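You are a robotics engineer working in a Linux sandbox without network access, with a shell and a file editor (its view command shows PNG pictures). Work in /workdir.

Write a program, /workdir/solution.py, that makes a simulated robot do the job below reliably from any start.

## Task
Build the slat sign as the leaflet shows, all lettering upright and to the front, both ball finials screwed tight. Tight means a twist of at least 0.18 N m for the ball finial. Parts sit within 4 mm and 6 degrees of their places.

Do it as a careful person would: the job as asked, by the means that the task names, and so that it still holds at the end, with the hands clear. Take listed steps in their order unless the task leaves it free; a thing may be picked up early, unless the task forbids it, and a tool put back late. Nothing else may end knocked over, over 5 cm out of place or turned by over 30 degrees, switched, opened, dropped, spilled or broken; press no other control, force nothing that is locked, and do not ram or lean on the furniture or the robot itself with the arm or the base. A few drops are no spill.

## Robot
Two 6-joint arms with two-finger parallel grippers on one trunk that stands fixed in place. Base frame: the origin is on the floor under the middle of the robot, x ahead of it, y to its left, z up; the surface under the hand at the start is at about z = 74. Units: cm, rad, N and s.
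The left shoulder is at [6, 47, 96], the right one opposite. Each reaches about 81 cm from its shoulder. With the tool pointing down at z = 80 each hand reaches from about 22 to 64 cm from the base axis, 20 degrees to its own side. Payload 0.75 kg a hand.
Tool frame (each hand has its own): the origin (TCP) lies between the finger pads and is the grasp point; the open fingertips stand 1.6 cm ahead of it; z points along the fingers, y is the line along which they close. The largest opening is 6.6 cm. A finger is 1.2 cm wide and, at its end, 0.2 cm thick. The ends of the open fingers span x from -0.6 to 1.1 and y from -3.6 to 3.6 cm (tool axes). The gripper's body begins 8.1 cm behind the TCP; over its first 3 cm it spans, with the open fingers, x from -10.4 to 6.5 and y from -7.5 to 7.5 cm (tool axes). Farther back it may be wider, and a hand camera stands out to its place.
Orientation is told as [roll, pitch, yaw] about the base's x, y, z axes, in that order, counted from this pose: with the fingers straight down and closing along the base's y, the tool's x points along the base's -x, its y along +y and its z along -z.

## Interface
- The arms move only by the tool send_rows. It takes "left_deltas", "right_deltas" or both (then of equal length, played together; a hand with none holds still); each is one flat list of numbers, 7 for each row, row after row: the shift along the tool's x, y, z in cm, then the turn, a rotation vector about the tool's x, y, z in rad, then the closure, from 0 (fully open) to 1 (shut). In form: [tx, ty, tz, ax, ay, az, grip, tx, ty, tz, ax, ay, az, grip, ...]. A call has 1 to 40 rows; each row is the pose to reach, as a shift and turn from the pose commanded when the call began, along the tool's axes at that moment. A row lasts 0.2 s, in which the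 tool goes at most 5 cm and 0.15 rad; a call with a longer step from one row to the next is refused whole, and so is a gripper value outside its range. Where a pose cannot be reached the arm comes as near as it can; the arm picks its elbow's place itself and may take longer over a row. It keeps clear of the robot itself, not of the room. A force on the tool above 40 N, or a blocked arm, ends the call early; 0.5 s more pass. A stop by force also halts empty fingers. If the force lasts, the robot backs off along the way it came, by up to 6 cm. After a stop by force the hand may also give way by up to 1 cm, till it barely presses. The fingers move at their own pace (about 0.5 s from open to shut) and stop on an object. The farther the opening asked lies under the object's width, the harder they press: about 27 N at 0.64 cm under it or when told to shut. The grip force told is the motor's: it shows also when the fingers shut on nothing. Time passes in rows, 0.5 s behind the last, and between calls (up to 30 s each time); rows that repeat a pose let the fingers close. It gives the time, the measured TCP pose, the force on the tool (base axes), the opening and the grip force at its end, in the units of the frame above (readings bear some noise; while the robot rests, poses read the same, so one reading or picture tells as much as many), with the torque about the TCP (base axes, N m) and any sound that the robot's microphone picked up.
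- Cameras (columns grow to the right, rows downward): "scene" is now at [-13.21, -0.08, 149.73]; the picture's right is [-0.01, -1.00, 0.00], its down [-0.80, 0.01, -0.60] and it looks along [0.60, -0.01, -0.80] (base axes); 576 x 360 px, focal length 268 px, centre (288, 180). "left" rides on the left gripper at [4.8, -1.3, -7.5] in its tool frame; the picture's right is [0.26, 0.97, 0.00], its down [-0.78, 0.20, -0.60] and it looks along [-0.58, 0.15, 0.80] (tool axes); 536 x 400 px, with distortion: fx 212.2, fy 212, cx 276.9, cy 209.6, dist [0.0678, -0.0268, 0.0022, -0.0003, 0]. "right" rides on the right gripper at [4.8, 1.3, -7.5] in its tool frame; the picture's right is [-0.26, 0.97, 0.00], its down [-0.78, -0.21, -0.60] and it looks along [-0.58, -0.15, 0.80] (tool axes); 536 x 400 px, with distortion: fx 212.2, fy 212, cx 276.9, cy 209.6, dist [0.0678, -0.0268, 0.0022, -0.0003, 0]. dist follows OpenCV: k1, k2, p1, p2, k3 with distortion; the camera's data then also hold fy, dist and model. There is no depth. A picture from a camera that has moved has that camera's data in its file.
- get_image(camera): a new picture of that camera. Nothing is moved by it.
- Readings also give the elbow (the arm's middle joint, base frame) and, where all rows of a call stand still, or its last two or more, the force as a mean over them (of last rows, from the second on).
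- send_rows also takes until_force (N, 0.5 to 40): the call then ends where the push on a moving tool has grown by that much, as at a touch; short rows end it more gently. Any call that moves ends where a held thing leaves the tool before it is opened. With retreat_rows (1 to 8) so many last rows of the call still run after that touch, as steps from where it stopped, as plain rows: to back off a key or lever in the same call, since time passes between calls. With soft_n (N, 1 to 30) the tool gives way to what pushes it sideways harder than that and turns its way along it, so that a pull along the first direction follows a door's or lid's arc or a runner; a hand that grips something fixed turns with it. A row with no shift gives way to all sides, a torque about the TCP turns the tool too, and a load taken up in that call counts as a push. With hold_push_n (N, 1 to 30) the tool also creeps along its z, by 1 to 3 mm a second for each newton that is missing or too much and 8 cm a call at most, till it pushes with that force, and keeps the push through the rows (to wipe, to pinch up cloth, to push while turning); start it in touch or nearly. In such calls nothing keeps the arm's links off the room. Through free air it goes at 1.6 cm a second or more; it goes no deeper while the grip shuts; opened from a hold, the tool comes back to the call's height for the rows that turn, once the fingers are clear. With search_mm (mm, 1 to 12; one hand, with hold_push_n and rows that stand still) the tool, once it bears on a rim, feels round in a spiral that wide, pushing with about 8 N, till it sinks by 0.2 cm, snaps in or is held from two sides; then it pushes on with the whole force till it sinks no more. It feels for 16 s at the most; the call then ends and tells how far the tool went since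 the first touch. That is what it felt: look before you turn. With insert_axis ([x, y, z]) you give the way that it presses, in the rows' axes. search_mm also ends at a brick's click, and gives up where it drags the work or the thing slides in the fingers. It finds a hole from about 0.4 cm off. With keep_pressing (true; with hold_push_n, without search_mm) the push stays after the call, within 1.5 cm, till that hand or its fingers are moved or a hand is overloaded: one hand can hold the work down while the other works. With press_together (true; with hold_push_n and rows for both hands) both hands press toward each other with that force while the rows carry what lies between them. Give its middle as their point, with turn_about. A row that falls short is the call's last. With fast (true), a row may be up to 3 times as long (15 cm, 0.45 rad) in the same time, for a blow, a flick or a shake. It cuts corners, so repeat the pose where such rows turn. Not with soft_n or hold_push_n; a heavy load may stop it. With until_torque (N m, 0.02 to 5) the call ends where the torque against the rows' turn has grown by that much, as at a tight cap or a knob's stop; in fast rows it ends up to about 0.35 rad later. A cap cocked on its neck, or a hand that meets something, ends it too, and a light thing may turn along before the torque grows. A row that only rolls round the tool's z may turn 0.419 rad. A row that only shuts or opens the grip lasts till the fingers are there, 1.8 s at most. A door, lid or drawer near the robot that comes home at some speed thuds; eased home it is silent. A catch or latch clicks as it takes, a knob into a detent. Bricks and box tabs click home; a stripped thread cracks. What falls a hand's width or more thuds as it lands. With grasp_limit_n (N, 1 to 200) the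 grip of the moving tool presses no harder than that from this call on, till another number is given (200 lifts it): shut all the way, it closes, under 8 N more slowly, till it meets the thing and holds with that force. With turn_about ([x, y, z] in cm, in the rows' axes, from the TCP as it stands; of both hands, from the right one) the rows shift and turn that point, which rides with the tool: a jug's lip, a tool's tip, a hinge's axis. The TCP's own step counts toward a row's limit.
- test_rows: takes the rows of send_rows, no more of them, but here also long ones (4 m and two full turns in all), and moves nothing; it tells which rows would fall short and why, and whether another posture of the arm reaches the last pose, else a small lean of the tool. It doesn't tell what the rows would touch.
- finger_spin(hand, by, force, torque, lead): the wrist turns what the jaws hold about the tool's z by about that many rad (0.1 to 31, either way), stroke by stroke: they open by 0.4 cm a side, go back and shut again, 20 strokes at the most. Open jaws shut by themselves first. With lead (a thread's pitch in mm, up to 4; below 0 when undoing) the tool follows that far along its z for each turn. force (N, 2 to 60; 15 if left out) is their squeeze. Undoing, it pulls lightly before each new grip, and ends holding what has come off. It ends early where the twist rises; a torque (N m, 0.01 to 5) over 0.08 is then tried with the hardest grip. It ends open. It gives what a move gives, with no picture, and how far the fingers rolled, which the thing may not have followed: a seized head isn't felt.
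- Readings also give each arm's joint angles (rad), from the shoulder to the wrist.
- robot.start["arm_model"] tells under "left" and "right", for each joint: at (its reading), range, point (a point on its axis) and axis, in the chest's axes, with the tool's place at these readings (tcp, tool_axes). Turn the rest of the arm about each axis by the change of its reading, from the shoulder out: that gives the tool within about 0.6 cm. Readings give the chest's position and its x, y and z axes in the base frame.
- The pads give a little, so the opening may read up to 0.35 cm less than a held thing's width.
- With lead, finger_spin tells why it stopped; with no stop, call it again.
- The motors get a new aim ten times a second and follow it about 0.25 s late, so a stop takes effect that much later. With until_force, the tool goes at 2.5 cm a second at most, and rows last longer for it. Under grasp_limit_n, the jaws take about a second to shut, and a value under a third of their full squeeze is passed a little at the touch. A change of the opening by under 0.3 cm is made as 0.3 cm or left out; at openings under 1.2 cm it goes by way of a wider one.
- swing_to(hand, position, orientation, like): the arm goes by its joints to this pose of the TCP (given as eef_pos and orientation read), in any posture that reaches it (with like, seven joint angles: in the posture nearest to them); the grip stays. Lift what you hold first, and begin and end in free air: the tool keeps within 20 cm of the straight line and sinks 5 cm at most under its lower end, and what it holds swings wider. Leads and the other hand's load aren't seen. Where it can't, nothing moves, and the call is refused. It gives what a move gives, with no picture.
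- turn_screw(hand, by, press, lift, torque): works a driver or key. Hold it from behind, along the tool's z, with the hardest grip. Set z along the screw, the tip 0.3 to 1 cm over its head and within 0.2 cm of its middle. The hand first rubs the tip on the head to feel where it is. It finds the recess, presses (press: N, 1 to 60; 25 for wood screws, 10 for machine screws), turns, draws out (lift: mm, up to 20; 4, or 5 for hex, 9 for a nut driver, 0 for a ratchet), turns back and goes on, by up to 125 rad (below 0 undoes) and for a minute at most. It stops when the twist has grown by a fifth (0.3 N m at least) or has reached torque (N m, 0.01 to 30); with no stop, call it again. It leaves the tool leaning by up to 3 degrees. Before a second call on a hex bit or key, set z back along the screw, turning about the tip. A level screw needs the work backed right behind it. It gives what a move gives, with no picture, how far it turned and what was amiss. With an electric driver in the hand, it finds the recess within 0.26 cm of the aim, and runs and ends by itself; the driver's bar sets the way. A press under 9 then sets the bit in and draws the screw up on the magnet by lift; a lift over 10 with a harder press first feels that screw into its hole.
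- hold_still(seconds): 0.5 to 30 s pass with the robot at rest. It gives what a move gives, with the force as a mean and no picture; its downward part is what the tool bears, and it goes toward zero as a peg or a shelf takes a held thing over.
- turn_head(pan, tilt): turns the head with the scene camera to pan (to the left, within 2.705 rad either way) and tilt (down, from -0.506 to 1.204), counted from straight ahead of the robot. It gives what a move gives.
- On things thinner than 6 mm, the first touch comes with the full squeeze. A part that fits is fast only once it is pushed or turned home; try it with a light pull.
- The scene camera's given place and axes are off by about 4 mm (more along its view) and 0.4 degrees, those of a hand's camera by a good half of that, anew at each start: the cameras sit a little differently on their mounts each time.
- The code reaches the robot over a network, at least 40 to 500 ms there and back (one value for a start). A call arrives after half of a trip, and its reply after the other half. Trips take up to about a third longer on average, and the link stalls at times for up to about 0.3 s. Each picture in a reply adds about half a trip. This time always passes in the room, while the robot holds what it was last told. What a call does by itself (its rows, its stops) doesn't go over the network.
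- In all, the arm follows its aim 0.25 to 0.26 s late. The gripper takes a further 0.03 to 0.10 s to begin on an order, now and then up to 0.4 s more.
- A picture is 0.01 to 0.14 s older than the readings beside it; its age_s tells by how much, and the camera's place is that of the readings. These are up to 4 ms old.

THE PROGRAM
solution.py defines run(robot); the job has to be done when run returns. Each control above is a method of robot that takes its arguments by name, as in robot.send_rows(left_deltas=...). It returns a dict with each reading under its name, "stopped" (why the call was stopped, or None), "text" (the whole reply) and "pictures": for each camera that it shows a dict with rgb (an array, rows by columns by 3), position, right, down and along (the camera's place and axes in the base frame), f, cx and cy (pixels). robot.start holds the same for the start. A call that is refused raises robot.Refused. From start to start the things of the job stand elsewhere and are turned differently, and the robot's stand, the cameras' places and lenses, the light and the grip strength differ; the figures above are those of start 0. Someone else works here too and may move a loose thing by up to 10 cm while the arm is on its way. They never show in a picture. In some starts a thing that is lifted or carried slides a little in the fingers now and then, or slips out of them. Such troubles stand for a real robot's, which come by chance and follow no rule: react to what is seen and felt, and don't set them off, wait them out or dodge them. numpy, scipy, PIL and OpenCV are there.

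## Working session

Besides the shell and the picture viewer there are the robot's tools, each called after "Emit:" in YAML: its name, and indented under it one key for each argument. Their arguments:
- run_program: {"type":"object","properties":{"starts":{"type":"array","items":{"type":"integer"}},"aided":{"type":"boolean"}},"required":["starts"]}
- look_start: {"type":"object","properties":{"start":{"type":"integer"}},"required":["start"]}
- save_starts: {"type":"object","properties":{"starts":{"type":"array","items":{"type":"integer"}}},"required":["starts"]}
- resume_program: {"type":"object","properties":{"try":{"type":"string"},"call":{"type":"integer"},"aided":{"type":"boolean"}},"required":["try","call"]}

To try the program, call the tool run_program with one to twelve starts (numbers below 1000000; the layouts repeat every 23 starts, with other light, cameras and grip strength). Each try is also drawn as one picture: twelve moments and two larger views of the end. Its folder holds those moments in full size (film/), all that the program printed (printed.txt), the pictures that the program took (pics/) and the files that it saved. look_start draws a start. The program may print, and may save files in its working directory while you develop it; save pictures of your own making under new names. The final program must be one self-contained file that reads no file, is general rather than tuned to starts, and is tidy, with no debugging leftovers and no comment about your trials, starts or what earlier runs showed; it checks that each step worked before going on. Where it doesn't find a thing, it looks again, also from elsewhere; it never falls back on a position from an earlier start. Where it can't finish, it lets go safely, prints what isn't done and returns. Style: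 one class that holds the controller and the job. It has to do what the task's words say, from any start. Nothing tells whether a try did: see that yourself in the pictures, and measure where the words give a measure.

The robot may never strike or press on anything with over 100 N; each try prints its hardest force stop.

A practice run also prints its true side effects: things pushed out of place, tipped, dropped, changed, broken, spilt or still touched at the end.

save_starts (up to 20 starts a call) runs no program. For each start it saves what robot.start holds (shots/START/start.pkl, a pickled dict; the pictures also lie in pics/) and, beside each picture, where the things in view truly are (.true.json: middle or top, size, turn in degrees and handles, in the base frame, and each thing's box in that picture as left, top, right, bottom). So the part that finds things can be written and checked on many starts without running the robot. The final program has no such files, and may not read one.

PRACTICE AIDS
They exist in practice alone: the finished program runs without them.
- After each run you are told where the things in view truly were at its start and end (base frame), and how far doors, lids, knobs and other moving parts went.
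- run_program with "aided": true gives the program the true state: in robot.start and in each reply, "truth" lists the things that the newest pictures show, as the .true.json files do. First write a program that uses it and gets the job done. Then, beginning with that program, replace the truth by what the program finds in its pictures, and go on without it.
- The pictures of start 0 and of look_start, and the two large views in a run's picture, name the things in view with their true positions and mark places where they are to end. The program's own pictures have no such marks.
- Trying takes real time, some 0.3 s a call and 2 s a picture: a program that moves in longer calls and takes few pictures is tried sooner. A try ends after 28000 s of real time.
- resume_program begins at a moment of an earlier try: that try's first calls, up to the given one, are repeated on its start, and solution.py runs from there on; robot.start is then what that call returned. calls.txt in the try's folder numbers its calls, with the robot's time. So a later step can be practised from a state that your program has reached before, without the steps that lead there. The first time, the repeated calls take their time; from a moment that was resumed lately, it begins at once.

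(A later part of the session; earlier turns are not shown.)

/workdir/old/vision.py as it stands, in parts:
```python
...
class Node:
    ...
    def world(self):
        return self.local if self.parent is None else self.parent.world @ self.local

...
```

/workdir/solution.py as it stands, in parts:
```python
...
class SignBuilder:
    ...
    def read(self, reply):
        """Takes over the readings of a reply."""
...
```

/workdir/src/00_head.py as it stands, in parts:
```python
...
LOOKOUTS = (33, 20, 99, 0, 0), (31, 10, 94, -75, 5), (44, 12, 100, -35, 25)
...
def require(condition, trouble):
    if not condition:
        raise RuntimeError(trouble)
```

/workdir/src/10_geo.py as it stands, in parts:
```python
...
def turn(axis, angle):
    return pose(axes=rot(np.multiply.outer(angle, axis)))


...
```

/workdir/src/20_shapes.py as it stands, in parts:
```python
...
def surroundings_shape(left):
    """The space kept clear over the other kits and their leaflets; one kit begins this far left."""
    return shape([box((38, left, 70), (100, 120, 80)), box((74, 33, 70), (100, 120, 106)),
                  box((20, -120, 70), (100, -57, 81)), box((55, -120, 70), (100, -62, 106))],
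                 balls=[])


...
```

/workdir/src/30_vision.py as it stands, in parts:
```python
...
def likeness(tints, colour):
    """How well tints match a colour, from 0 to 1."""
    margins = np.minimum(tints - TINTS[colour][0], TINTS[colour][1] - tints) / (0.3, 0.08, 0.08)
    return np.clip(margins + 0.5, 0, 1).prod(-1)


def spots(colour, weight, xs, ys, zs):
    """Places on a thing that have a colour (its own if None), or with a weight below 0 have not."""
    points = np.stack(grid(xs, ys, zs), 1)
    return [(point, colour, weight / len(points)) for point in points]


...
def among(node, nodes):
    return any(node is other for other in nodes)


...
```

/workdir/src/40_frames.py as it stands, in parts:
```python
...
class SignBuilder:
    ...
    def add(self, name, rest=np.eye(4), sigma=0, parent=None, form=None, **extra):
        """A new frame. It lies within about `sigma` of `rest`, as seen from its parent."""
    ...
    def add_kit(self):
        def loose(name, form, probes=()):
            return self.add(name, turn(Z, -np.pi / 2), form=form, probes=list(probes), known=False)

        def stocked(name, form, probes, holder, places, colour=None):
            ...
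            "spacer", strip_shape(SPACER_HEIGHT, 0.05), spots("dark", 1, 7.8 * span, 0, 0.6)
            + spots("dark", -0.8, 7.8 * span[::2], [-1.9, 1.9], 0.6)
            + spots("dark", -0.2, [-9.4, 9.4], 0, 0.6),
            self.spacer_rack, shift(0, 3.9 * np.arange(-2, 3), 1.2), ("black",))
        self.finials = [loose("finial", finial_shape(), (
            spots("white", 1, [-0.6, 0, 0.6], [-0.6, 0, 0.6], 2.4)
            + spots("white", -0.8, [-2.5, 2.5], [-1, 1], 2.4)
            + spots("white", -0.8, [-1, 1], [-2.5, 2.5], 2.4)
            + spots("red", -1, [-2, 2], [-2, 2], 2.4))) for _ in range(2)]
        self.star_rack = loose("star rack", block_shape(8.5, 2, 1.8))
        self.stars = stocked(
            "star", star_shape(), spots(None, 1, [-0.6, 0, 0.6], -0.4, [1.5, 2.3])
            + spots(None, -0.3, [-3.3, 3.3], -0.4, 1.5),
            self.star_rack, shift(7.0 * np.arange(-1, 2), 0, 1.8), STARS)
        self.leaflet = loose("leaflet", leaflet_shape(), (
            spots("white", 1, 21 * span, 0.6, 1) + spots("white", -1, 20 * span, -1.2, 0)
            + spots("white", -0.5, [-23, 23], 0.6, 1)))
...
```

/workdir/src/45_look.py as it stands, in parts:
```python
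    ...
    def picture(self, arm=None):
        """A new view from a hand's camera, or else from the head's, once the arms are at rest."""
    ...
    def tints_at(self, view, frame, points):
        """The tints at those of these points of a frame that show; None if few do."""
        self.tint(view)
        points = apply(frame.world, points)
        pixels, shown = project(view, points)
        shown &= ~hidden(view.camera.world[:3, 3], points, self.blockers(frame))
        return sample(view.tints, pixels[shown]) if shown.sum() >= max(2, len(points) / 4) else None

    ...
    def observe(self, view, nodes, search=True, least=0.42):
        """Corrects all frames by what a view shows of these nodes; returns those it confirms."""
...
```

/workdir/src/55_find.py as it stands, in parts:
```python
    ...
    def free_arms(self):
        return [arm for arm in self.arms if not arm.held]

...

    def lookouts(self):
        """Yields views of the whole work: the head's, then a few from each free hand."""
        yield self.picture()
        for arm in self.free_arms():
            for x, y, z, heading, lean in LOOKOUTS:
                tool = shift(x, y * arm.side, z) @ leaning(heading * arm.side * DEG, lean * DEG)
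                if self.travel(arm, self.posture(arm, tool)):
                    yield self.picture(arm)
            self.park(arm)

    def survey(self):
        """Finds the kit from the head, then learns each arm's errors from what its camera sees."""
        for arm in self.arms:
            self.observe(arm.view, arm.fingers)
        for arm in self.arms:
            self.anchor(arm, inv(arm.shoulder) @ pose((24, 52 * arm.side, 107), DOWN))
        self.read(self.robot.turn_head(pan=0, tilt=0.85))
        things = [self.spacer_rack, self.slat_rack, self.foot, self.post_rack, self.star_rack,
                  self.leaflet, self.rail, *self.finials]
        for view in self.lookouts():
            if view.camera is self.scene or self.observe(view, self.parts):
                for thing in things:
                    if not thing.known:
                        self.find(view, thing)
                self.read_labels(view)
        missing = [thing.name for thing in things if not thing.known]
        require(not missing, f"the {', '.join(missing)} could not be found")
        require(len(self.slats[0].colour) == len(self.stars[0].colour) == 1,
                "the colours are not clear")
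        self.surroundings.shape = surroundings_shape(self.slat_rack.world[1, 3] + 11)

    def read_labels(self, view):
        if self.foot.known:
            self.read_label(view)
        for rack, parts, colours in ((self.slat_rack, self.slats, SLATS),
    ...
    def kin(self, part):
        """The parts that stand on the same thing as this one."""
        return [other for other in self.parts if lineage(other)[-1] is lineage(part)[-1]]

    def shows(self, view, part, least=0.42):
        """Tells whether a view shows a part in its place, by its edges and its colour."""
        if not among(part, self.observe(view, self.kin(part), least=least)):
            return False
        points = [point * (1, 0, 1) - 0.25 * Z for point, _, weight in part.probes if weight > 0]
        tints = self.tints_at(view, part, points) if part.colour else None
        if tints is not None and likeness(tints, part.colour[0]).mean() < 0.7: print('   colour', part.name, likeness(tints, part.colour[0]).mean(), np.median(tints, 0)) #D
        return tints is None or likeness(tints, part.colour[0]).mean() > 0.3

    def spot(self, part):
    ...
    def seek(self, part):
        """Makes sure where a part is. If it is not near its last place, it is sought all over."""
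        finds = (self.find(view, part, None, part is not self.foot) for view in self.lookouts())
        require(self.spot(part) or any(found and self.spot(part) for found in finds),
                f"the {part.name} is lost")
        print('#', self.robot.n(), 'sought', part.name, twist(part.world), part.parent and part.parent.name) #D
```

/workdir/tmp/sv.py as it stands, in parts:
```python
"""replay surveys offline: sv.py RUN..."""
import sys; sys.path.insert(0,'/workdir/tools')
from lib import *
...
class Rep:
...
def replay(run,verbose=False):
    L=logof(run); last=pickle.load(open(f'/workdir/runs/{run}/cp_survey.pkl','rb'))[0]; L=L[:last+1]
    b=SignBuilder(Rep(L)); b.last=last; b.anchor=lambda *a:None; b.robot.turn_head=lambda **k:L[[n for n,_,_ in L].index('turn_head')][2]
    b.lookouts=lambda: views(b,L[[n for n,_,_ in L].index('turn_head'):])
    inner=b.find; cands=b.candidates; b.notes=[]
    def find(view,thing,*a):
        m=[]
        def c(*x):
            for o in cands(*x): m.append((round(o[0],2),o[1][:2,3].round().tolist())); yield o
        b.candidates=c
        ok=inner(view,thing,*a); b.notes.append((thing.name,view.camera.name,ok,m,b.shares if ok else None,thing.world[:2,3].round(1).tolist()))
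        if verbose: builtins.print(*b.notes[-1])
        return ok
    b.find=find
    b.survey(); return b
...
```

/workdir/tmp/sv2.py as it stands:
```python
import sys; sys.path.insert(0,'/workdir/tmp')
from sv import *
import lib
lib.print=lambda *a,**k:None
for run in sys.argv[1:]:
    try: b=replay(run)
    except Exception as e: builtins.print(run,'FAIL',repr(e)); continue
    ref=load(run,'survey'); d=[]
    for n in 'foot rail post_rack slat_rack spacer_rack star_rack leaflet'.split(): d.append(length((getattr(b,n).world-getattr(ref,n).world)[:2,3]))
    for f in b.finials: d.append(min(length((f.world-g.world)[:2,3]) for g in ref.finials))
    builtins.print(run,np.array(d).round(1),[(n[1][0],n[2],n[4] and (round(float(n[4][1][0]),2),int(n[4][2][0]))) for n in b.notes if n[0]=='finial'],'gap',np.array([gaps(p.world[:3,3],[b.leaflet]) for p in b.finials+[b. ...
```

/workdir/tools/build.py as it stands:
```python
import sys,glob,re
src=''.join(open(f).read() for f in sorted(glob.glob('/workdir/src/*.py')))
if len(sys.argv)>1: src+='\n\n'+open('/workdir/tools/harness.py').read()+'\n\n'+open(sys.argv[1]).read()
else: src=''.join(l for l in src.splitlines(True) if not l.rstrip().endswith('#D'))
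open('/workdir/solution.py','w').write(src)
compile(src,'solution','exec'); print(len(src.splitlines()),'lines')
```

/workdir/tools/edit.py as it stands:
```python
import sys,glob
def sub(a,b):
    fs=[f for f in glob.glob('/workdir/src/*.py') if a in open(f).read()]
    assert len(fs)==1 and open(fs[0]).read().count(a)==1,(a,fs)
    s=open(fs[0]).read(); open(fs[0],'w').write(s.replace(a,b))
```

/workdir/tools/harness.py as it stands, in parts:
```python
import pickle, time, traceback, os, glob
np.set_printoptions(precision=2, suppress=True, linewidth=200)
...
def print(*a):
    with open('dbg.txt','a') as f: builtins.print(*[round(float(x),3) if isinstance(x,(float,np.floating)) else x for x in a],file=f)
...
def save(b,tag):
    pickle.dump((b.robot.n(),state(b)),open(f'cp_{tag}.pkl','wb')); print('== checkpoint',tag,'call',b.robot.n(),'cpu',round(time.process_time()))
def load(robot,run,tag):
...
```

```bash
cd /workdir; cat > tmp/ed.py <<'E'
import sys; sys.path.insert(0,'/workdir/tools')
from edit import sub
sub('''        def loose(name, form, probes=()):
            return self.add(name, turn(Z, -np.pi / 2), form=form, probes=list(probes), known=False)
''','''        def loose(name, form, probes=(), colour=None):
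            return self.add(name, turn(Z, -np.pi / 2), form=form, probes=list(probes),
                            colour=colour, known=False)
''')
sub('''            + spots("red", -1, [-2, 2], [-2, 2], 2.4))) for _ in range(2)]''','''            + spots("red", -1, [-2, 2], [-2, 2], 2.4)), ("white",)) for _ in range(2)]''')
sub('''    def lookouts(self):
        """Yields views of the whole work: the head's, then a few from each free hand."""
        yield self.picture()
        for arm in self.free_arms():
            for x, y, z, heading, lean in LOOKOUTS:
''','''    def lookouts(self, stray):
        """Yields views of the whole work: the head's, then a few from each free hand."""
        yield self.picture()
        for arm in self.free_arms():
            strays = stray * self.random.uniform(-1, 1, (len(LOOKOUTS), 5)) * (4, 6, 1, 20, 5)
            for x, y, z, heading, lean in LOOKOUTS + strays:
''')
sub('''        for view in self.lookouts():
            if view.camera is self.scene or self.observe(view, self.parts):
                for thing in things:
                    if not thing.known:
                        self.find(view, thing)
                self.read_labels(view)
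        missing = [thing.name for thing in things if not thing.known]
        require(not missing, f"the {', '.join(missing)} could not be found")
        require(len(self.slats[0].colour) == len(self.stars[0].colour) == 1,
                "the colours are not clear")
        self.surroundings.shape = surroundings_shape(self.slat_rack.world[1, 3] + 11)

    def read_labels(self, view):
        if self.foot.known:
''','''        for stray in (0, 1, 1.5):
            for view in self.lookouts(stray):
                if view.camera is self.scene or self.observe(view, self.parts):
                    self.take_stock(view, things)
            missing = [thing.name for thing in things if not thing.known]
            missing += [f"colour of each {parts[0].name}" for parts in (self.slats, self.stars)
                        if len(parts[0].colour) > 1]
            if not missing:
                self.surroundings.shape = surroundings_shape(self.slat_rack.world[1, 3] + 11)
                return
        raise RuntimeError(f"the {', the '.join(missing)} could not be found")

    def take_stock(self, view, things):
        """Searches a view for what is missing. Other white things can pass for a finial at first."""
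        for finial in self.finials:
            finial.known = finial.known and self.colour_match(view, finial) > 0.7
        for thing in things:
            if not thing.known:
                self.find(view, thing)
        if self.foot.known:
''')
sub('''    def shows(self, view, part, least=0.42):
        """Tells whether a view shows a part in its place, by its edges and its colour."""
        if not among(part, self.observe(view, self.kin(part), least=least)):
            return False
        points = [point * (1, 0, 1) - 0.25 * Z for point, _, weight in part.probes if weight > 0]
        tints = self.tints_at(view, part, points) if part.colour else None
        if tints is not None and likeness(tints, part.colour[0]).mean() < 0.7: print('   colour', part.name, likeness(tints, part.colour[0]).mean(), np.median(tints, 0)) #D
        return tints is None or likeness(tints, part.colour[0]).mean() > 0.3
''','''    def colour_match(self, view, part):
        """How much of a part's place has its colour; 1 if there is nothing to go by."""
        points = [point * (1, 0, 1) - 0.25 * Z for point, _, weight in part.probes if weight > 0]
        tints = self.tints_at(view, part, points) if part.colour else None
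        if tints is not None and likeness(tints, part.colour[0]).mean() < 0.7: print('   colour', part.name, likeness(tints, part.colour[0]).mean(), np.median(tints, 0)) #D
        return 1 if tints is None else likeness(tints, part.colour[0]).mean()

    def shows(self, view, part, least=0.42):
        """Tells whether a view shows a part in its place, by its edges and its colour."""
        return (among(part, self.observe(view, self.kin(part), least=least))
                and self.colour_match(view, part) > 0.3)
''')
sub('''for view in self.lookouts())
        require(self.spot''','''for view in self.lookouts(1))
        require(self.spot''')
E
python tmp/ed.py; sed -i 's/b.lookouts=lambda: views/b.lookouts=lambda stray: views/' tmp/sv.py; awk 'length>100 && !/#D$/' src/*.py
(python tmp/sv2.py 058_start139 058_start135 056_start116 > tmp/o1.txt 2>&1 &  python tmp/sv2.py 058_start133 058_start134 058_start136 > tmp/o2.txt 2>&1; wait); grep -v suspect tmp/o1.txt tmp/o2.txt | cut -c1-250
```

```text
        """Searches a view for what is missing. Other white things can pass for a finial at first."""
tmp/o1.txt:058_start139 [ 0.   0.   0.   0.   0.   0.   0.   0.  14.9] [('s', True, (0.45, 12)), ('s', False, None), ('l', False, None), ('l', True, (0.61, 19))] gap [10. 10. 10.]
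tmp/o1.txt:058_start135 [0.  0.  0.  0.  0.  0.  0.  0.  9.2] [('s', False, None), ('s', False, None), ('l', False, None), ('l', False, None), ('l', True, (0.66, 26)), ('l', True, (0.54, 14)), ('r', True, (0.57, 32))] gap [10. 10. 10.]
tmp/o1.txt:056_start116 [ 0.1 67.5  0.1  0.1  0.   0.   0.1  0.1  1.7] [('s', False, None), ('s', False, None), ('l', True, (0.68, 38)), ('l', False, None), ('l', True, (0.45, 20)), ('r', True, (0.55, 23))] gap [10. 10. 10.]
tmp/o2.txt:058_start133 [0. 0. 0. 0. 0. 0. 0. 0. 0.] [('s', True, (0.42, 11)), ('s', False, None), ('l', False, None), ('l', False, None), ('l', True, (0.49, 28))] gap [10. 10. 10.]
tmp/o2.txt:058_start134 [0. 0. 0. 0. 0. 0. 0. 0. 0.] [('s', True, (0.53, 10)), ('s', False, None), ('l', True, (0.65, 22))] gap [10. 10. 10.]
tmp/o2.txt:058_start136 [0. 0. 0. 0. 0. 0. 0. 0. 0.] [('s', True, (0.61, 10)), ('s', True, (0.6, 10))] gap [10. 10. 10.]
```

```bash
cd /workdir; cat > tmp/ed.py <<'E'
import sys; sys.path.insert(0,'/workdir/tools')
from edit import sub
sub('''"""Searches a view for what is missing. Other white things can pass for a finial at first."""''','''"""Searches a view for what is missing. From afar, other things can pass for a finial."""''')
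E
python tmp/ed.py; awk 'length>100 && !/#D$/' src/*.py
sed -i "s/'cpu',round(time.process_time()))/'cpu',round(time.process_time()),'MB',resource.getrusage(0).ru_maxrss\/\/1024)/; s/^import pickle, time, traceback, os, glob/import pickle, time, traceback, os, glob, resource/" tools/harness.py; grep -n resource tools/harness.py | cut -c1-150; cat tmp/full.py; python tools/build.py tmp/full.py; python -c "import ast;ast.parse(open('solution.py').read())"; cp -r src old/src_059
```

```text
1:import pickle, time, traceback, os, glob, resource
30:    pickle.dump((b.robot.n(),state(b)),open(f'cp_{tag}.pkl','wb')); print('== checkpoint',tag,'call',b.robot.n(),'cpu',round(time.process_time()),'
def main(robot):
    b=SignBuilder(robot); trace_views(b); b.work()
    builtins.print('built',len(b.built))
2409 lines
```

Emit:
run_program:
  starts: [138,140,141,142,143,144,145,146,147,148,152,162]

```text
start 138: the program ran to its end; ended at 3664 s after 1769 calls; force stops 0; side effects: none; picture: runs/059_start138/film.png
truly, at the start (base frame, cm): sign foot middle [63.0, -7.1, 75.8], turned -77.0 degrees; grooved post middle [66.1, 19.7, 86.5], turned -79.0 degrees; grooved post middle [67.6, 11.8, 86.5], turned 101.0 degrees; spacer strip middle [37.9, -31.7, 75.6], turned -87.0 degrees; green slat middle [46.9, 15.4, 75.9], turned -80.0 degrees; spacer strip middle [41.8, -31.4, 75.6], turned -87.0 degrees; blue slat middle [35.1, 13.4, 75.9], turned -80.0 degrees; spacer strip middle [45.7, -31.2, 75.6], turned -87.0 degrees; white slat middle [50.8, 16.0, 75.9], turned -80.0 degrees; spacer strip middle [49.6, -31.0, 75.6], turned -87.0 degrees; yellow slat middle [39.0, 14.0, 75.9], turned -80.0 degrees; spacer strip middle [53.5, -30.8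, 75.6], turned -87.0 degrees; red slat middle [42.9, 14.7, 75.9], turned -80.0 degrees; cross rail middle [50.2, -6.5, 74.7], turned -99.0 degrees; red star middle [64.1, -33.4, 77.3], turned -77.0 degrees; white star middle [65.6, -40.2, 77.3], turned -77.0 degrees
truly, at the end (base frame, cm): sign foot middle [28.2, -1.5, 75.8], turned -87.0 degrees; grooved post middle [27.8, 7.4, 86.9], turned -88.0 degrees; grooved post middle [28.7, -10.3, 86.9], turned 92.0 degrees; spacer strip middle [28.3, -1.5, 81.7], turned 93.0 degrees; green slat middle [28.3, -1.4, 79.8], turned -87.0 degrees; spacer strip middle [28.3, -1.5, 89.0], turned -87.0 degrees; blue slat middle [28.3, -1.4, 83.5], turned -87.0 degrees; spacer strip middle [28.3, -1.5, 85.3], turned 93.0 degrees; white slat middle [28.3, -1.4, 87.2], turned -87.0 degrees; spacer strip middle [28.3, -1.4, 92.7], turned -87.0 degrees; yellow slat middle [28.3, -1.5, 90.9], turned -87.0 degrees; spacer strip middle [28.3, -1.4, 78.0], turned 93.0 degrees; red slat middle [28.3, -1.4, 94.6], turned -87.0 degrees; cross rail middle [28.4, -1.5, 97.1], turned 93.0 degrees; red star middle [28.2, 3.2, 99.2], turned -87.0 degrees; white star middle [28.4, -1.5, 99.2], turned -88.0 degrees
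built 18

start 140: the program ran to its end; ended at 866 s after 367 calls; force stops 0; side effects: none; picture: runs/059_start140/film.png
truly, at the start (base frame, cm): sign foot middle [58.1, -3.7, 75.8], turned -160.0 degrees; grooved post middle [65.8, 17.5, 86.5], turned -70.0 degrees; grooved post middle [68.5, 10.0, 86.5], turned 110.0 degrees; spacer strip middle [35.4, -27.2, 75.6], turned -86.0 degrees; green slat middle [52.4, 16.7, 75.9], turned -99.0 degrees; spacer strip middle [39.3, -27.0, 75.6], turned -86.0 degrees; blue slat middle [40.5, 18.6, 75.9], turned -99.0 degrees; spacer strip middle [43.2, -26.7, 75.6], turned -86.0 degrees; white slat middle [56.3, 16.1, 75.9], turned -99.0 degrees; spacer strip middle [47.1, -26.5, 75.6], turned -86.0 degrees; yellow slat middle [44.5, 18.0, 75.9], turned -99.0 degrees; spacer strip middle [51.0, -26.2, 75.6], turned -86.0 degrees; red slat middle [48.4, 17.4, 75.9], turned -99.0 degrees; cross rail middle [29.0, -7.5, 74.7], turned -96.0 degrees; red star middle [65.1, -30.0, 77.3], turned -105.0 degrees; white star middle [63.2, -36.7, 77.3], turned -105.0 degrees
truly, at the end (base frame, cm): sign foot middle [30.7, -0.2, 75.8], turned -96.0 degrees; grooved post middle [31.6, 8.7, 86.9], turned -96.0 degrees; grooved post middle [62.8, 5.0, 86.7], turned 105.0 degrees; spacer strip middle [35.4, -27.2, 75.6], turned -86.0 degrees; green slat middle [52.3, 16.7, 75.9], turned -99.0 degrees; spacer strip middle [39.3, -27.0, 75.6], turned -86.0 degrees; blue slat middle [40.5, 18.6, 75.9], turned -99.0 degrees; spacer strip middle [43.2, -26.7, 75.6], turned -86.0 degrees; white slat middle [56.2, 16.1, 75.9], turned -99.0 degrees; spacer strip middle [47.1, -26.5, 75.6], turned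 -86.0 degrees; yellow slat middle [44.4, 18.0, 75.9], turned -99.0 degrees; spacer strip middle [51.0, -26.2, 75.6], turned -86.0 degrees; red slat middle [48.4, 17.4, 75.9], turned -99.0 degrees; cross rail middle [36.1, -43.6, 74.7], turned -180.0 degrees; red star middle [65.1, -30.0, 77.3], turned -105.0 degrees; white star middle [63.2, -36.7, 77.3], turned -105.0 degrees
built 1

start 141: the program ran to its end; ended at 2861 s after 1548 calls; force stops 0; side effects: none; picture: runs/059_start141/film.png
truly, at the start (base frame, cm): sign foot middle [53.4, 5.0, 75.8], turned -93.0 degrees; grooved post middle [67.9, 31.2, 86.5], turned -111.0 degrees; grooved post middle [65.0, 23.7, 86.5], turned 69.0 degrees; spacer strip middle [29.9, -21.5, 75.6], turned -79.0 degrees; green slat middle [45.8, 28.7, 75.9], turned -86.0 degrees; spacer strip middle [33.7, -20.7, 75.6], turned -79.0 degrees; blue slat middle [33.8, 27.9, 75.9], turned -86.0 degrees; spacer strip middle [37.6, -20.0, 75.6], turned -79.0 degrees; white slat middle [49.7, 29.0, 75.9], turned -86.0 degrees; spacer strip middle [41.4, -19.2, 75.6], turned -79.0 degrees; yellow slat middle [37.8, 28.2, 75.9], turned -86.0 degrees; spacer strip middle [45.2, -18.5, 75.6], turned -79.0 degrees; red slat middle [41.8, 28.5, 75.9], turned -86.0 degrees; cross rail middle [31.9, 5.4, 74.7], turned -90.0 degrees; red star middle [56.0, -26.7, 77.3], turned -56.0 degrees; white star middle [59.8, -32.5, 77.3], turned -56.0 degrees
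truly, at the end (base frame, cm): sign foot middle [33.3, 1.7, 75.8], turned -92.0 degrees; grooved post middle [33.8, 10.6, 86.9], turned -93.0 degrees; grooved post middle [33.0, -7.2, 86.9], turned 86.0 degrees; spacer strip middle [33.4, 1.7, 89.0], turned 88.0 degrees; green slat middle [33.4, 1.7, 79.8], turned -92.0 degrees; spacer strip middle [33.4, 1.7, 92.7], turned -92.0 degrees; blue slat middle [33.4, 1.7, 83.5], turned -92.0 degrees; spacer strip middle [33.4, 1.7, 81.7], turned -92.0 degrees; white slat middle [33.4, 1.7, 87.2], turned -92.0 degrees; spacer strip middle [33.4, 1.6, 78.0], turned -92.0 degrees; yellow slat middle [33.4, 1.7, 90.9], turned -92.0 degrees; spacer strip middle [33.4, 1.8, 85.3], turned 88.0 degrees; red slat middle [33.4, 1.7, 94.6], turned -92.0 degrees; cross rail middle [33.4, 1.6, 97.1], turned -93.0 degrees; red star middle [33.6, 6.4, 99.2], turned -93.0 degrees; white star middle [33.3, 1.6, 99.2], turned -93.0 degrees
built 18

start 142: the program ran to its end; ended at 3574 s after 1698 calls; force stops 0; side effects: none; picture: runs/059_start142/film.png
truly, at the start (base frame, cm): sign foot middle [57.6, -9.2, 75.8], turned 1.0 degrees; grooved post middle [65.1, 12.8, 86.5], turned -90.0 degrees; grooved post middle [65.1, 4.8, 86.5], turned 90.0 degrees; spacer strip middle [34.7, -23.5, 75.6], turned -106.0 degrees; green slat middle [52.6, 12.9, 75.9], turned -97.0 degrees; spacer strip middle [38.4, -24.6, 75.6], turned -106.0 degrees; blue slat middle [40.7, 14.3, 75.9], turned -97.0 degrees; spacer strip middle [42.1, -25.7, 75.6], turned -106.0 degrees; white slat middle [56.6, 12.4, 75.9], turned -97.0 degrees; spacer strip middle [45.9, -26.8, 75.6], turned -106.0 degrees; yellow slat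 middle [44.7, 13.8, 75.9], turned -97.0 degrees; spacer strip middle [49.6, -27.9, 75.6], turned -106.0 degrees; red slat middle [48.6, 13.3, 75.9], turned -97.0 degrees; cross rail middle [32.0, 18.5, 74.7], turned -77.0 degrees; red star middle [58.3, -25.4, 77.3], turned -106.0 degrees; white star middle [56.4, -32.1, 77.3], turned -106.0 degrees
truly, at the end (base frame, cm): sign foot middle [28.3, -2.2, 75.8], turned -90.0 degrees; grooved post middle [28.4, 6.7, 86.9], turned -91.0 degrees; grooved post middle [28.3, -11.1, 86.9], turned 89.0 degrees; spacer strip middle [28.3, -2.2, 92.7], turned 90.0 degrees; green slat middle [28.4, -2.2, 79.8], turned -90.0 degrees; spacer strip middle [28.3, -2.3, 81.7], turned 90.0 degrees; blue slat middle [28.3, -2.2, 83.5], turned -90.0 degrees; spacer strip middle [28.3, -2.2, 78.0], turned 90.0 degrees; white slat middle [28.3, -2.2, 87.2], turned -90.0 degrees; spacer strip middle [28.3, -2.2, 89.0], turned -90.0 degrees; yellow slat middle [28.3, -2.2, 90.9], turned -90.0 degrees; spacer strip middle [28.3, -2.2, 85.3], turned -90.0 degrees; red slat middle [28.3, -2.3, 94.6], turned -90.0 degrees; cross rail middle [28.3, -2.3, 97.1], turned 90.0 degrees; red star middle [28.3, 2.4, 99.2], turned -90.0 degrees; white star middle [28.3, -2.4, 99.2], turned -89.0 degrees
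built 18

start 143: the program ran to its end; ended at 1126 s after 477 calls; force stops 0; side effects: none; picture: runs/059_start143/film.png
truly, at the start (base frame, cm): sign foot middle [57.4, 3.1, 75.8], turned -116.0 degrees; grooved post middle [76.0, 30.0, 86.5], turned -111.0 degrees; grooved post middle [73.2, 22.5, 86.5], turned 69.0 degrees; spacer strip middle [42.2, -17.1, 75.6], turned -118.0 degrees; green slat middle [48.2, 26.7, 75.9], turned -80.0 degrees; spacer strip middle [45.7, -18.9, 75.6], turned -118.0 degrees; blue slat middle [36.4, 24.6, 75.9], turned -80.0 degrees; spacer strip middle [49.1, -20.7, 75.6], turned -118.0 degrees; white slat middle [52.2, 27.4, 75.9], turned -80.0 degrees; spacer strip middle [52.6, -22.5, 75.6], turned -118.0 degrees; yellow slat middle [40.3, 25.3, 75.9], turned -80.0 degrees; spacer strip middle [56.0, -24.3, 75.6], turned -118.0 degrees; red slat middle [44.3, 26.0, 75.9], turned -80.0 degrees; cross rail middle [30.7, -4.0, 74.7], turned 89.0 degrees; red star middle [64.1, -21.7, 77.3], turned -89.0 degrees; white star middle [64.2, -28.7, 77.3], turned -89.0 degrees
truly, at the end (base frame, cm): sign foot middle [33.3, 0.2, 75.8], turned -95.0 degrees; grooved post middle [34.2, 9.1, 86.9], turned -95.0 degrees; grooved post middle [28.2, 39.8, 75.2], turned 1.0 degrees; spacer strip middle [42.2, -17.1, 75.6], turned -118.0 degrees; green slat middle [48.2, 26.7, 75.9], turned -80.0 degrees; spacer strip middle [45.7, -18.9, 75.6], turned -118.0 degrees; blue slat middle [36.4, 24.6, 75.9], turned -80.0 degrees; spacer strip middle [49.1, -20.7, 75.6], turned -118.0 degrees; white slat middle [52.2, 27.4, 75.9], turned -80.0 degrees; spacer strip middle [52.6, -22.5, 75.6], turned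 -118.0 degrees; yellow slat middle [40.3, 25.3, 75.9], turned -80.0 degrees; spacer strip middle [56.0, -24.3, 75.6], turned -118.0 degrees; red slat middle [44.3, 26.0, 75.9], turned -80.0 degrees; cross rail middle [35.8, -32.1, 74.7], turned 150.0 degrees; red star middle [64.1, -21.7, 77.3], turned -89.0 degrees; white star middle [64.2, -28.7, 77.3], turned -89.0 degrees
built 1

start 144: the program ran to its end; ended at 3570 s after 1805 calls; force stops 1, the hardest at 40 N; side effects: none; picture: runs/059_start144/film.png
truly, at the start (base frame, cm): sign foot middle [63.4, -12.2, 75.8], turned 85.0 degrees; grooved post middle [66.0, 15.9, 86.5], turned -74.0 degrees; grooved post middle [68.1, 8.2, 86.5], turned 106.0 degrees; spacer strip middle [40.7, -38.9, 75.6], turned -97.0 degrees; green slat middle [48.1, 12.2, 75.9], turned -91.0 degrees; spacer strip middle [44.6, -39.3, 75.6], turned -97.0 degrees; blue slat middle [36.1, 12.3, 75.9], turned -91.0 degrees; spacer strip middle [48.5, -39.8, 75.6], turned -97.0 degrees; white slat middle [52.1, 12.1, 75.9], turned -91.0 degrees; spacer strip middle [52.4, -40.2, 75.6], turned -97.0 degrees; yellow slat middle [40.1, 12.3, 75.9], turned -91.0 degrees; spacer strip middle [56.2, -40.7, 75.6], turned -97.0 degrees; red slat middle [44.1, 12.2, 75.9], turned -91.0 degrees; cross rail middle [43.7, -22.5, 74.7], turned -14.0 degrees; red star middle [64.1, -38.8, 77.3], turned -91.0 degrees; white star middle [64.0, -45.8, 77.3], turned -91.0 degrees
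truly, at the end (base frame, cm): sign foot middle [27.2, -1.7, 75.8], turned -86.0 degrees; grooved post middle [26.6, 7.2, 86.9], turned -86.0 degrees; grooved post middle [27.9, -10.6, 86.9], turned 93.0 degrees; spacer strip middle [27.2, -1.8, 81.7], turned -86.0 degrees; green slat middle [27.3, -1.8, 79.8], turned -86.0 degrees; spacer strip middle [27.2, -1.7, 78.0], turned 94.0 degrees; blue slat middle [27.3, -1.7, 83.5], turned -86.0 degrees; spacer strip middle [27.2, -1.6, 89.0], turned 94.0 degrees; white slat middle [27.3, -1.8, 87.2], turned -86.0 degrees; spacer strip middle [27.3, -1.8, 85.4], turned 94.0 degrees; yellow slat middle [27.2, -1.6, 90.9], turned -86.0 degrees; spacer strip middle [27.2, -1.7, 92.7], turned 94.0 degrees; red slat middle [27.3, -1.6, 94.6], turned -86.0 degrees; cross rail middle [27.4, -1.8, 97.1], turned -86.0 degrees; red star middle [27.0, 3.0, 99.2], turned -86.0 degrees; white star middle [27.4, -1.8, 99.2], turned -86.0 degrees
built 18

start 145: the program ran to its end; ended at 3234 s after 1768 calls; force stops 1, the hardest at 40 N; side effects: none; picture: runs/059_start145/film.png
truly, at the start (base frame, cm): sign foot middle [56.8, -12.2, 75.8], turned -38.0 degrees; grooved post middle [66.4, 18.7, 86.5], turned -58.0 degrees; grooved post middle [70.7, 11.9, 86.5], turned 122.0 degrees; spacer strip middle [40.4, -38.0, 75.6], turned -79.0 degrees; green slat middle [53.3, 9.0, 75.9], turned -93.0 degrees; spacer strip middle [44.2, -37.2, 75.6], turned -79.0 degrees; blue slat middle [41.3, 9.8, 75.9], turned -93.0 degrees; spacer strip middle [48.1, -36.5, 75.6], turned -79.0 degrees; white slat middle [57.3, 8.8, 75.9], turned -93.0 degrees; spacer strip middle [51.9, -35.8, 75.6],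 turned -79.0 degrees; yellow slat middle [45.3, 9.5, 75.9], turned -93.0 degrees; spacer strip middle [55.7, -35.1, 75.6], turned -79.0 degrees; red slat middle [49.3, 9.3, 75.9], turned -93.0 degrees; cross rail middle [28.2, -12.8, 74.7], turned -54.0 degrees; red star middle [63.3, -35.8, 77.3], turned -91.0 degrees; white star middle [63.2, -42.8, 77.3], turned -91.0 degrees
truly, at the end (base frame, cm): sign foot middle [27.9, -1.9, 75.8], turned -88.0 degrees; grooved post middle [27.6, 7.0, 86.9], turned -88.0 degrees; grooved post middle [28.3, -10.8, 86.9], turned 91.0 degrees; spacer strip middle [28.0, -1.8, 85.3], turned 92.0 degrees; green slat middle [28.0, -1.8, 79.8], turned -88.0 degrees; spacer strip middle [28.0, -1.9, 92.7], turned 92.0 degrees; blue slat middle [28.0, -1.8, 83.5], turned -88.0 degrees; spacer strip middle [28.0, -1.9, 78.0], turned -88.0 degrees; white slat middle [27.9, -1.9, 87.2], turned -88.0 degrees; spacer strip middle [27.9, -1.9, 89.0], turned 93.0 degrees; yellow slat middle [27.9, -1.8, 90.9], turned -87.0 degrees; spacer strip middle [27.9, -2.0, 81.7], turned 92.0 degrees; red slat middle [28.0, -1.9, 94.6], turned -88.0 degrees; cross rail middle [27.9, -2.0, 97.1], turned 92.0 degrees; red star middle [27.8, 2.8, 99.2], turned -88.0 degrees; white star middle [27.9, -2.0, 99.2], turned -89.0 degrees
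built 18

start 146: the program ran to its end; ended at 1368 s after 645 calls; force stops 0; side effects: none; picture: runs/059_start146/film.png
truly, at the start (base frame, cm): sign foot middle [59.5, -10.4, 75.8], turned -104.0 degrees; grooved post middle [66.6, 16.0, 86.5], turned -87.0 degrees; grooved post middle [67.0, 8.0, 86.5], turned 93.0 degrees; spacer strip middle [36.4, -34.0, 75.6], turned -95.0 degrees; green slat middle [52.5, 12.4, 75.9], turned -90.0 degrees; spacer strip middle [40.3, -34.4, 75.6], turned -95.0 degrees; blue slat middle [40.5, 12.5, 75.9], turned -90.0 degrees; spacer strip middle [44.2, -34.7, 75.6], turned -95.0 degrees; white slat middle [56.5, 12.4, 75.9], turned -90.0 degrees; spacer strip middle [48.0, -35.1, 75.6], turned -95.0 degrees; yellow slat middle [44.5, 12.4, 75.9], turned -90.0 degrees; spacer strip middle [51.9, -35.4, 75.6], turned -95.0 degrees; red slat middle [48.5, 12.4, 75.9], turned -90.0 degrees; cross rail middle [23.4, 9.7, 74.7], turned -89.0 degrees; red star middle [60.5, -40.4, 77.3], turned -108.0 degrees; white star middle [58.4, -47.0, 77.3], turned -108.0 degrees
truly, at the end (base frame, cm): sign foot middle [30.4, -0.4, 75.8], turned -96.0 degrees; grooved post middle [31.3, 8.5, 86.9], turned -96.0 degrees; grooved post middle [29.5, -9.2, 86.9], turned 84.0 degrees; spacer strip middle [30.4, -0.4, 78.0], turned -96.0 degrees; green slat middle [30.4, -0.4, 79.8], turned -96.0 degrees; spacer strip middle [40.3, -34.4, 75.6], turned -95.0 degrees; blue slat middle [30.4, -0.3, 83.5], turned -96.0 degrees; spacer strip middle [44.2, -34.7, 75.6], turned -95.0 degrees; white slat middle [56.0, 12.4, 75.9], turned -91.0 degrees; spacer strip middle [30.4, -0.5, 85.4], turned 84.0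 degrees; yellow slat middle [44.0, 12.6, 75.9], turned -91.0 degrees; spacer strip middle [30.4, -0.4, 81.7], turned -96.0 degrees; red slat middle [48.0, 12.5, 75.9], turned -91.0 degrees; cross rail middle [29.8, 34.3, 74.7], turned -89.0 degrees; red star middle [60.5, -40.4, 77.3], turned -108.0 degrees; white star middle [58.4, -47.0, 77.3], turned -108.0 degrees
built 7

start 147: the program ran to its end; ended at 3324 s after 1588 calls; force stops 0; side effects: none; picture: runs/059_start147/film.png
truly, at the start (base frame, cm): sign foot middle [58.4, -6.9, 75.8], turned -83.0 degrees; grooved post middle [75.7, 20.9, 86.5], turned -114.0 degrees; grooved post middle [72.4, 13.6, 86.5], turned 66.0 degrees; spacer strip middle [35.6, -32.1, 75.6], turned -85.0 degrees; green slat middle [57.8, 16.1, 75.9], turned -104.0 degrees; spacer strip middle [39.5, -31.8, 75.6], turned -85.0 degrees; blue slat middle [46.2, 19.0, 75.9], turned -104.0 degrees; spacer strip middle [43.4, -31.5, 75.6], turned -85.0 degrees; white slat middle [61.7, 15.1, 75.9], turned -104.0 degrees; spacer strip middle [47.3, -31.2, 75.6], turned -85.0 degrees; yellow slat middle [50.1, 18.0, 75.9], turned -104.0 degrees; spacer strip middle [51.2, -30.8, 75.6], turned -85.0 degrees; red slat middle [54.0, 17.1, 75.9], turned -104.0 degrees; cross rail middle [47.5, -5.3, 74.7], turned -88.0 degrees; red star middle [60.5, -33.4, 77.3], turned -103.0 degrees; white star middle [59.0, -40.2, 77.3], turned -103.0 degrees
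truly, at the end (base frame, cm): sign foot middle [32.1, 0.5, 75.8], turned -90.0 degrees; grooved post middle [32.1, 9.4, 86.9], turned -90.0 degrees; grooved post middle [32.2, -8.4, 86.9], turned 89.0 degrees; spacer strip middle [32.2, 0.5, 89.0], turned -89.0 degrees; green slat middle [32.2, 0.5, 79.8], turned -90.0 degrees; spacer strip middle [32.1, 0.5, 78.0], turned -89.0 degrees; blue slat middle [32.2, 0.4, 83.5], turned -89.0 degrees; spacer strip middle [32.1, 0.5, 92.7], turned -89.0 degrees; white slat middle [32.2, 0.5, 87.2], turned -90.0 degrees; spacer strip middle [32.2, 0.5, 85.3], turned -89.0 degrees; yellow slat middle [32.2, 0.5, 90.9], turned -89.0 degrees; spacer strip middle [32.2, 0.4, 81.7], turned 90.0 degrees; red slat middle [32.2, 0.5, 94.6], turned -89.0 degrees; cross rail middle [32.2, 0.4, 97.1], turned -89.0 degrees; red star middle [32.1, 5.1, 99.2], turned -89.0 degrees; white star middle [32.2, 0.4, 99.2], turned -90.0 degrees
built 18

start 148: the program ran to its end; ended at 3234 s after 1683 calls; force stops 1, the hardest at 44 N; side effects: none; picture: runs/059_start148/film.png
truly, at the start (base frame, cm): sign foot middle [56.6, -5.0, 75.8], turned -94.0 degrees; grooved post middle [68.4, 22.1, 86.5], turned -78.0 degrees; grooved post middle [70.1, 14.3, 86.5], turned 102.0 degrees; spacer strip middle [43.0, -36.5, 75.6], turned -71.0 degrees; green slat middle [51.8, 17.0, 75.9], turned -85.0 degrees; spacer strip middle [46.7, -35.2, 75.6], turned -71.0 degrees; blue slat middle [39.8, 15.9, 75.9], turned -85.0 degrees; spacer strip middle [50.4, -33.9, 75.6], turned -71.0 degrees; white slat middle [55.8, 17.3, 75.9], turned -85.0 degrees; spacer strip middle [54.1, -32.7, 75.6], turned -71.0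 degrees; yellow slat middle [43.8, 16.3, 75.9], turned -85.0 degrees; spacer strip middle [57.8, -31.4, 75.6], turned -71.0 degrees; red slat middle [47.8, 16.6, 75.9], turned -85.0 degrees; cross rail middle [29.8, -9.6, 74.7], turned -81.0 degrees; red star middle [64.5, -31.1, 77.3], turned -90.0 degrees; white star middle [64.6, -38.1, 77.3], turned -90.0 degrees
truly, at the end (base frame, cm): sign foot middle [30.2, -0.9, 75.8], turned -79.0 degrees; grooved post middle [28.5, 7.8, 86.9], turned -79.0 degrees; grooved post middle [31.9, -9.6, 86.9], turned 100.0 degrees; spacer strip middle [30.2, -0.9, 81.7], turned -79.0 degrees; green slat middle [30.1, -0.8, 79.8], turned -79.0 degrees; spacer strip middle [30.2, -0.8, 89.0], turned -79.0 degrees; blue slat middle [30.2, -0.8, 83.5], turned -79.0 degrees; spacer strip middle [30.2, -0.8, 78.0], turned 101.0 degrees; white slat middle [30.2, -0.9, 87.2], turned -79.0 degrees; spacer strip middle [30.2, -0.8, 92.7], turned 101.0 degrees; yellow slat middle [30.2, -0.8, 90.9], turned -79.0 degrees; spacer strip middle [30.2, -0.9, 85.3], turned 101.0 degrees; red slat middle [30.2, -0.8, 94.6], turned -79.0 degrees; cross rail middle [30.3, -0.9, 97.1], turned -79.0 degrees; red star middle [29.3, 3.8, 99.2], turned -79.0 degrees; white star middle [30.3, -0.9, 99.2], turned -79.0 degrees
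built 18

start 152: the program ran to its end; ended at 2942 s after 1660 calls; force stops 0; side effects: none; picture: runs/059_start152/film.png
truly, at the start (base frame, cm): sign foot middle [54.0, 2.1, 75.8], turned -100.0 degrees; grooved post middle [66.4, 26.4, 86.5], turned -54.0 degrees; grooved post middle [71.1, 20.0, 86.5], turned 126.0 degrees; spacer strip middle [41.7, -21.6, 75.6], turned -89.0 degrees; green slat middle [53.1, 27.5, 75.9], turned -86.0 degrees; spacer strip middle [45.6, -21.5, 75.6], turned -89.0 degrees; blue slat middle [41.1, 26.7, 75.9], turned -86.0 degrees; spacer strip middle [49.5, -21.4, 75.6], turned -89.0 degrees; white slat middle [57.1, 27.8, 75.9], turned -86.0 degrees; spacer strip middle [53.4, -21.3, 75.6], turned -89.0 degrees; yellow slat middle [45.1, 27.0, 75.9], turned -86.0 degrees; spacer strip middle [57.3, -21.2, 75.6], turned -89.0 degrees; red slat middle [49.1, 27.3, 75.9], turned -86.0 degrees; cross rail middle [26.4, 0.3, 74.7], turned -84.0 degrees; red star middle [63.5, -24.9, 77.3], turned -91.0 degrees; white star middle [63.4, -31.8, 77.3], turned -91.0 degrees
truly, at the end (base frame, cm): sign foot middle [31.8, -0.4, 75.8], turned -98.0 degrees; grooved post middle [33.1, 8.5, 86.9], turned -99.0 degrees; grooved post middle [30.5, -9.2, 86.9], turned 81.0 degrees; spacer strip middle [31.8, -0.2, 89.0], turned -98.0 degrees; green slat middle [31.8, -0.3, 79.8], turned -98.0 degrees; spacer strip middle [31.8, -0.3, 78.0], turned 82.0 degrees; blue slat middle [31.8, -0.3, 83.5], turned -98.0 degrees; spacer strip middle [31.8, -0.3, 85.4], turned 82.0 degrees; white slat middle [31.8, -0.3, 87.2], turned -98.0 degrees; spacer strip middle [31.8, -0.3, 81.7], turned -98.0 degrees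; yellow slat middle [31.8, -0.3, 90.9], turned -98.0 degrees; spacer strip middle [31.8, -0.3, 92.7], turned -98.0 degrees; red slat middle [31.8, -0.3, 94.6], turned -98.0 degrees; cross rail middle [31.8, -0.4, 97.1], turned 82.0 degrees; red star middle [32.4, 4.3, 99.2], turned -98.0 degrees; white star middle [31.8, -0.4, 99.2], turned -99.0 degrees
built 18

start 162: the program ran to its end; ended at 3172 s after 1653 calls; force stops 1, the hardest at 40 N; side effects: none; picture: runs/059_start162/film.png
truly, at the start (base frame, cm): sign foot middle [61.6, -6.3, 75.8], turned 67.0 degrees; grooved post middle [65.9, 20.2, 86.5], turned -71.0 degrees; grooved post middle [68.4, 12.6, 86.5], turned 109.0 degrees; spacer strip middle [43.0, -34.2, 75.6], turned -104.0 degrees; green slat middle [47.8, 17.4, 75.9], turned -80.0 degrees; spacer strip middle [46.8, -35.1, 75.6], turned -104.0 degrees; blue slat middle [36.0, 15.4, 75.9], turned -80.0 degrees; spacer strip middle [50.6, -36.1, 75.6], turned -104.0 degrees; white slat middle [51.8, 18.1, 75.9], turned -80.0 degrees; spacer strip middle [54.4, -37.0, 75.6], turned -104.0 degrees; yellow slat middle [39.9, 16.1, 75.9], turned -80.0 degrees; spacer strip middle [58.2, -38.0, 75.6], turned -104.0 degrees; red slat middle [43.9, 16.7, 75.9], turned -80.0 degrees; cross rail middle [24.6, -18.7, 74.7], turned 102.0 degrees; red star middle [65.3, -31.0, 77.3], turned -90.0 degrees; white star middle [65.4, -38.0, 77.3], turned -90.0 degrees
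truly, at the end (base frame, cm): sign foot middle [28.6, -1.6, 75.8], turned -86.0 degrees; grooved post middle [28.1, 7.3, 86.9], turned -87.0 degrees; grooved post middle [29.4, -10.5, 86.9], turned 94.0 degrees; spacer strip middle [28.7, -1.6, 92.7], turned 94.0 degrees; green slat middle [28.7, -1.5, 79.8], turned -85.0 degrees; spacer strip middle [28.7, -1.5, 81.7], turned -86.0 degrees; blue slat middle [28.7, -1.5, 83.5], turned -86.0 degrees; spacer strip middle [28.6, -1.5, 78.0], turned -86.0 degrees; white slat middle [28.7, -1.6, 87.2], turned -86.0 degrees; spacer strip middle [28.7, -1.6, 85.3], turned 94.0 degrees; yellow slat middle [28.7, -1.6, 90.9], turned -86.0 degrees; spacer strip middle [28.7, -1.6, 89.0], turned -86.0 degrees; red slat middle [28.7, -1.6, 94.6], turned -86.0 degrees; cross rail middle [28.7, -1.6, 97.1], turned 94.0 degrees; red star middle [28.4, 3.2, 99.2], turned -86.0 degrees; white star middle [28.7, -1.7, 99.2], turned -86.0 degrees
built 18
```

```bash
cd /workdir; for s in 140 143 146 144 145 148 162 138 141 142 147 152; do echo "== $s"; grep -n "TROUBLE\|STOPPED\|colour" runs/059_start$s/dbg.txt | cut -c1-170 | head -14; grep checkpoint runs/059_start$s/dbg.txt | tail -1; done
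```

```text
== 140
82:# 244 TROUBLE the post is not where it was
105:# 260 TROUBLE no hand can take the post
276:# 292 TROUBLE no hand can take the post
439:# 336 TROUBLE no hand can take the post
442:# 348 TROUBLE no hand can take the post
445:# 360 TROUBLE no hand can take the post
== checkpoint fail call 360 cpu 162 MB 338
== 143
6:# 33 TROUBLE the cross rail is not where it was
121:# 384 TROUBLE the post stuck on its way
126:# 401 TROUBLE there is no way to place the post
131:# 419 TROUBLE there is no way to place the post
136:# 435 TROUBLE it found no way there; nothing moved
140:# 438 TROUBLE it found no way there; nothing moved
147:# 456 TROUBLE there is no way to place the post
== checkpoint fail call 456 cpu 73 MB 324
== 146
218:   colour white slat 0.0 [ 0.73 -0.48  0.17]
220:# 551 TROUBLE the white slat is not where it was
225:   colour white slat 0.085 [ 0.68 -0.43  0.18]
227:# 569 TROUBLE the white slat is not where it was
232:   colour white slat 0.0 [ 0.69 -0.46  0.17]
234:# 586 TROUBLE the white slat is not where it was
239:   colour white slat 0.0 [ 0.68 -0.45  0.18]
241:# 603 TROUBLE the white slat is not where it was
246:   colour white slat 0.252 [ 0.69 -0.42  0.15]
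248:# 620 TROUBLE the white slat is not where it was
253:   colour white slat 0.0 [ 0.7  -0.48  0.16]
255:# 637 TROUBLE the white slat is not where it was
== checkpoint fail call 637 cpu 113 MB 338
== 144
21:   colour finial 0.0 [ 1.81 -0.09  0.1 ]
22:# 96 TROUBLE the finial did not stay put
67:# 193 send_rows STOPPED stopped in row 8 (right hand): the force on the tool passed its limit at 40 N (the readings are from after the stop); the commanded pose is now
582:   colour white star 0.519 [-0.13 -0.1   0.05]
== checkpoint 18 call 1796 cpu 287 MB 332
== 145
24:# 108 TROUBLE the foot is not where it was
55:# 181 send_rows STOPPED stopped in row 7 (right hand): the force on the tool passed its limit at 40 N (the readings are from after the stop); the commanded pose is now
334:   colour yellow slat 0.0 [ 0.16 -0.98 -0.73]
556:   colour white star 0.0 [ 0.6   0.11 -0.14]
== checkpoint 18 call 1759 cpu 253 MB 342
== 148
5:# 32 TROUBLE the cross rail is not where it was
182:# 425 send_rows STOPPED stopped in row 10 (left hand): the force on the tool passed its limit at 44 N (the readings are from after the stop); the commanded pose is no
189:# 428 TROUBLE the green slat stuck on its way
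197:# 446 TROUBLE there is no way to place the green slat
244:   colour spacer 0.535 [-0.24 -0.28  0.28]
337:   colour spacer 0.167 [-0.08 -0.33  0.32]
382:   colour spacer 0.269 [-0.16 -0.26  0.28]
383:   colour spacer 0.611 [-0.26 -0.26  0.28]
602:   colour blue star 0.652 [ 0.1  -0.44  0.47]
== checkpoint 18 call 1674 cpu 264 MB 334
== 162
7:# 39 send_rows STOPPED stopped in row 19 (right hand): the held thing left the tool; the commanded pose is now the measured one
8:# 39 TROUBLE the cross rail slipped out
62:# 178 send_rows STOPPED stopped in row 8 (right hand): the force on the tool passed its limit at 40 N (the readings are from after the stop); the commanded pose is now
150:# 383 send_rows STOPPED stopped in row 8 (left hand): the held thing left the tool; the commanded pose is now the measured one
151:# 383 TROUBLE the green slat slipped out
383:   colour finial 0.0 [ 0.51 -0.66  0.09]
385:# 880 TROUBLE the finial is not where it was
558:   colour white star 0.38 [-0.15 -0.1   0.04]
== checkpoint 18 call 1644 cpu 231 MB 350
== 138
415:# 1192 TROUBLE the finial is not where it was
553:# 1245 TROUBLE the finial turned in the hand
557:# 1267 TROUBLE the finial did not stay put
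== checkpoint 18 call 1760 cpu 287 MB 353
== 141
173:# 444 send_rows STOPPED stopped in row 7 (left hand): the held thing left the tool; the commanded pose is now the measured one
174:# 444 TROUBLE the blue slat slipped out
469:   colour white star 0.638 [ 0.06 -0.1   0.06]
471:   colour white star 0.465 [ 0.06 -0.1   0.05]
495:   colour white star 0.574 [-0.11 -0.08  0.06]
== checkpoint 18 call 1539 cpu 216 MB 337
== 142
276:   colour white slat 0.0 [0.87 0.11 0.25]
== checkpoint 18 call 1689 cpu 245 MB 340
== 147
23:# 104 TROUBLE the foot is not where it was
== checkpoint 18 call 1578 cpu 238 MB 339
== 152
18:# 81 TROUBLE the finial is not where it was
433:# 819 send_rows STOPPED stopped in row 6 (right hand): the held thing left the tool; the commanded pose is now the measured one
434:# 819 TROUBLE the cross rail slipped out
== checkpoint 18 call 1651 cpu 256 MB 350
```

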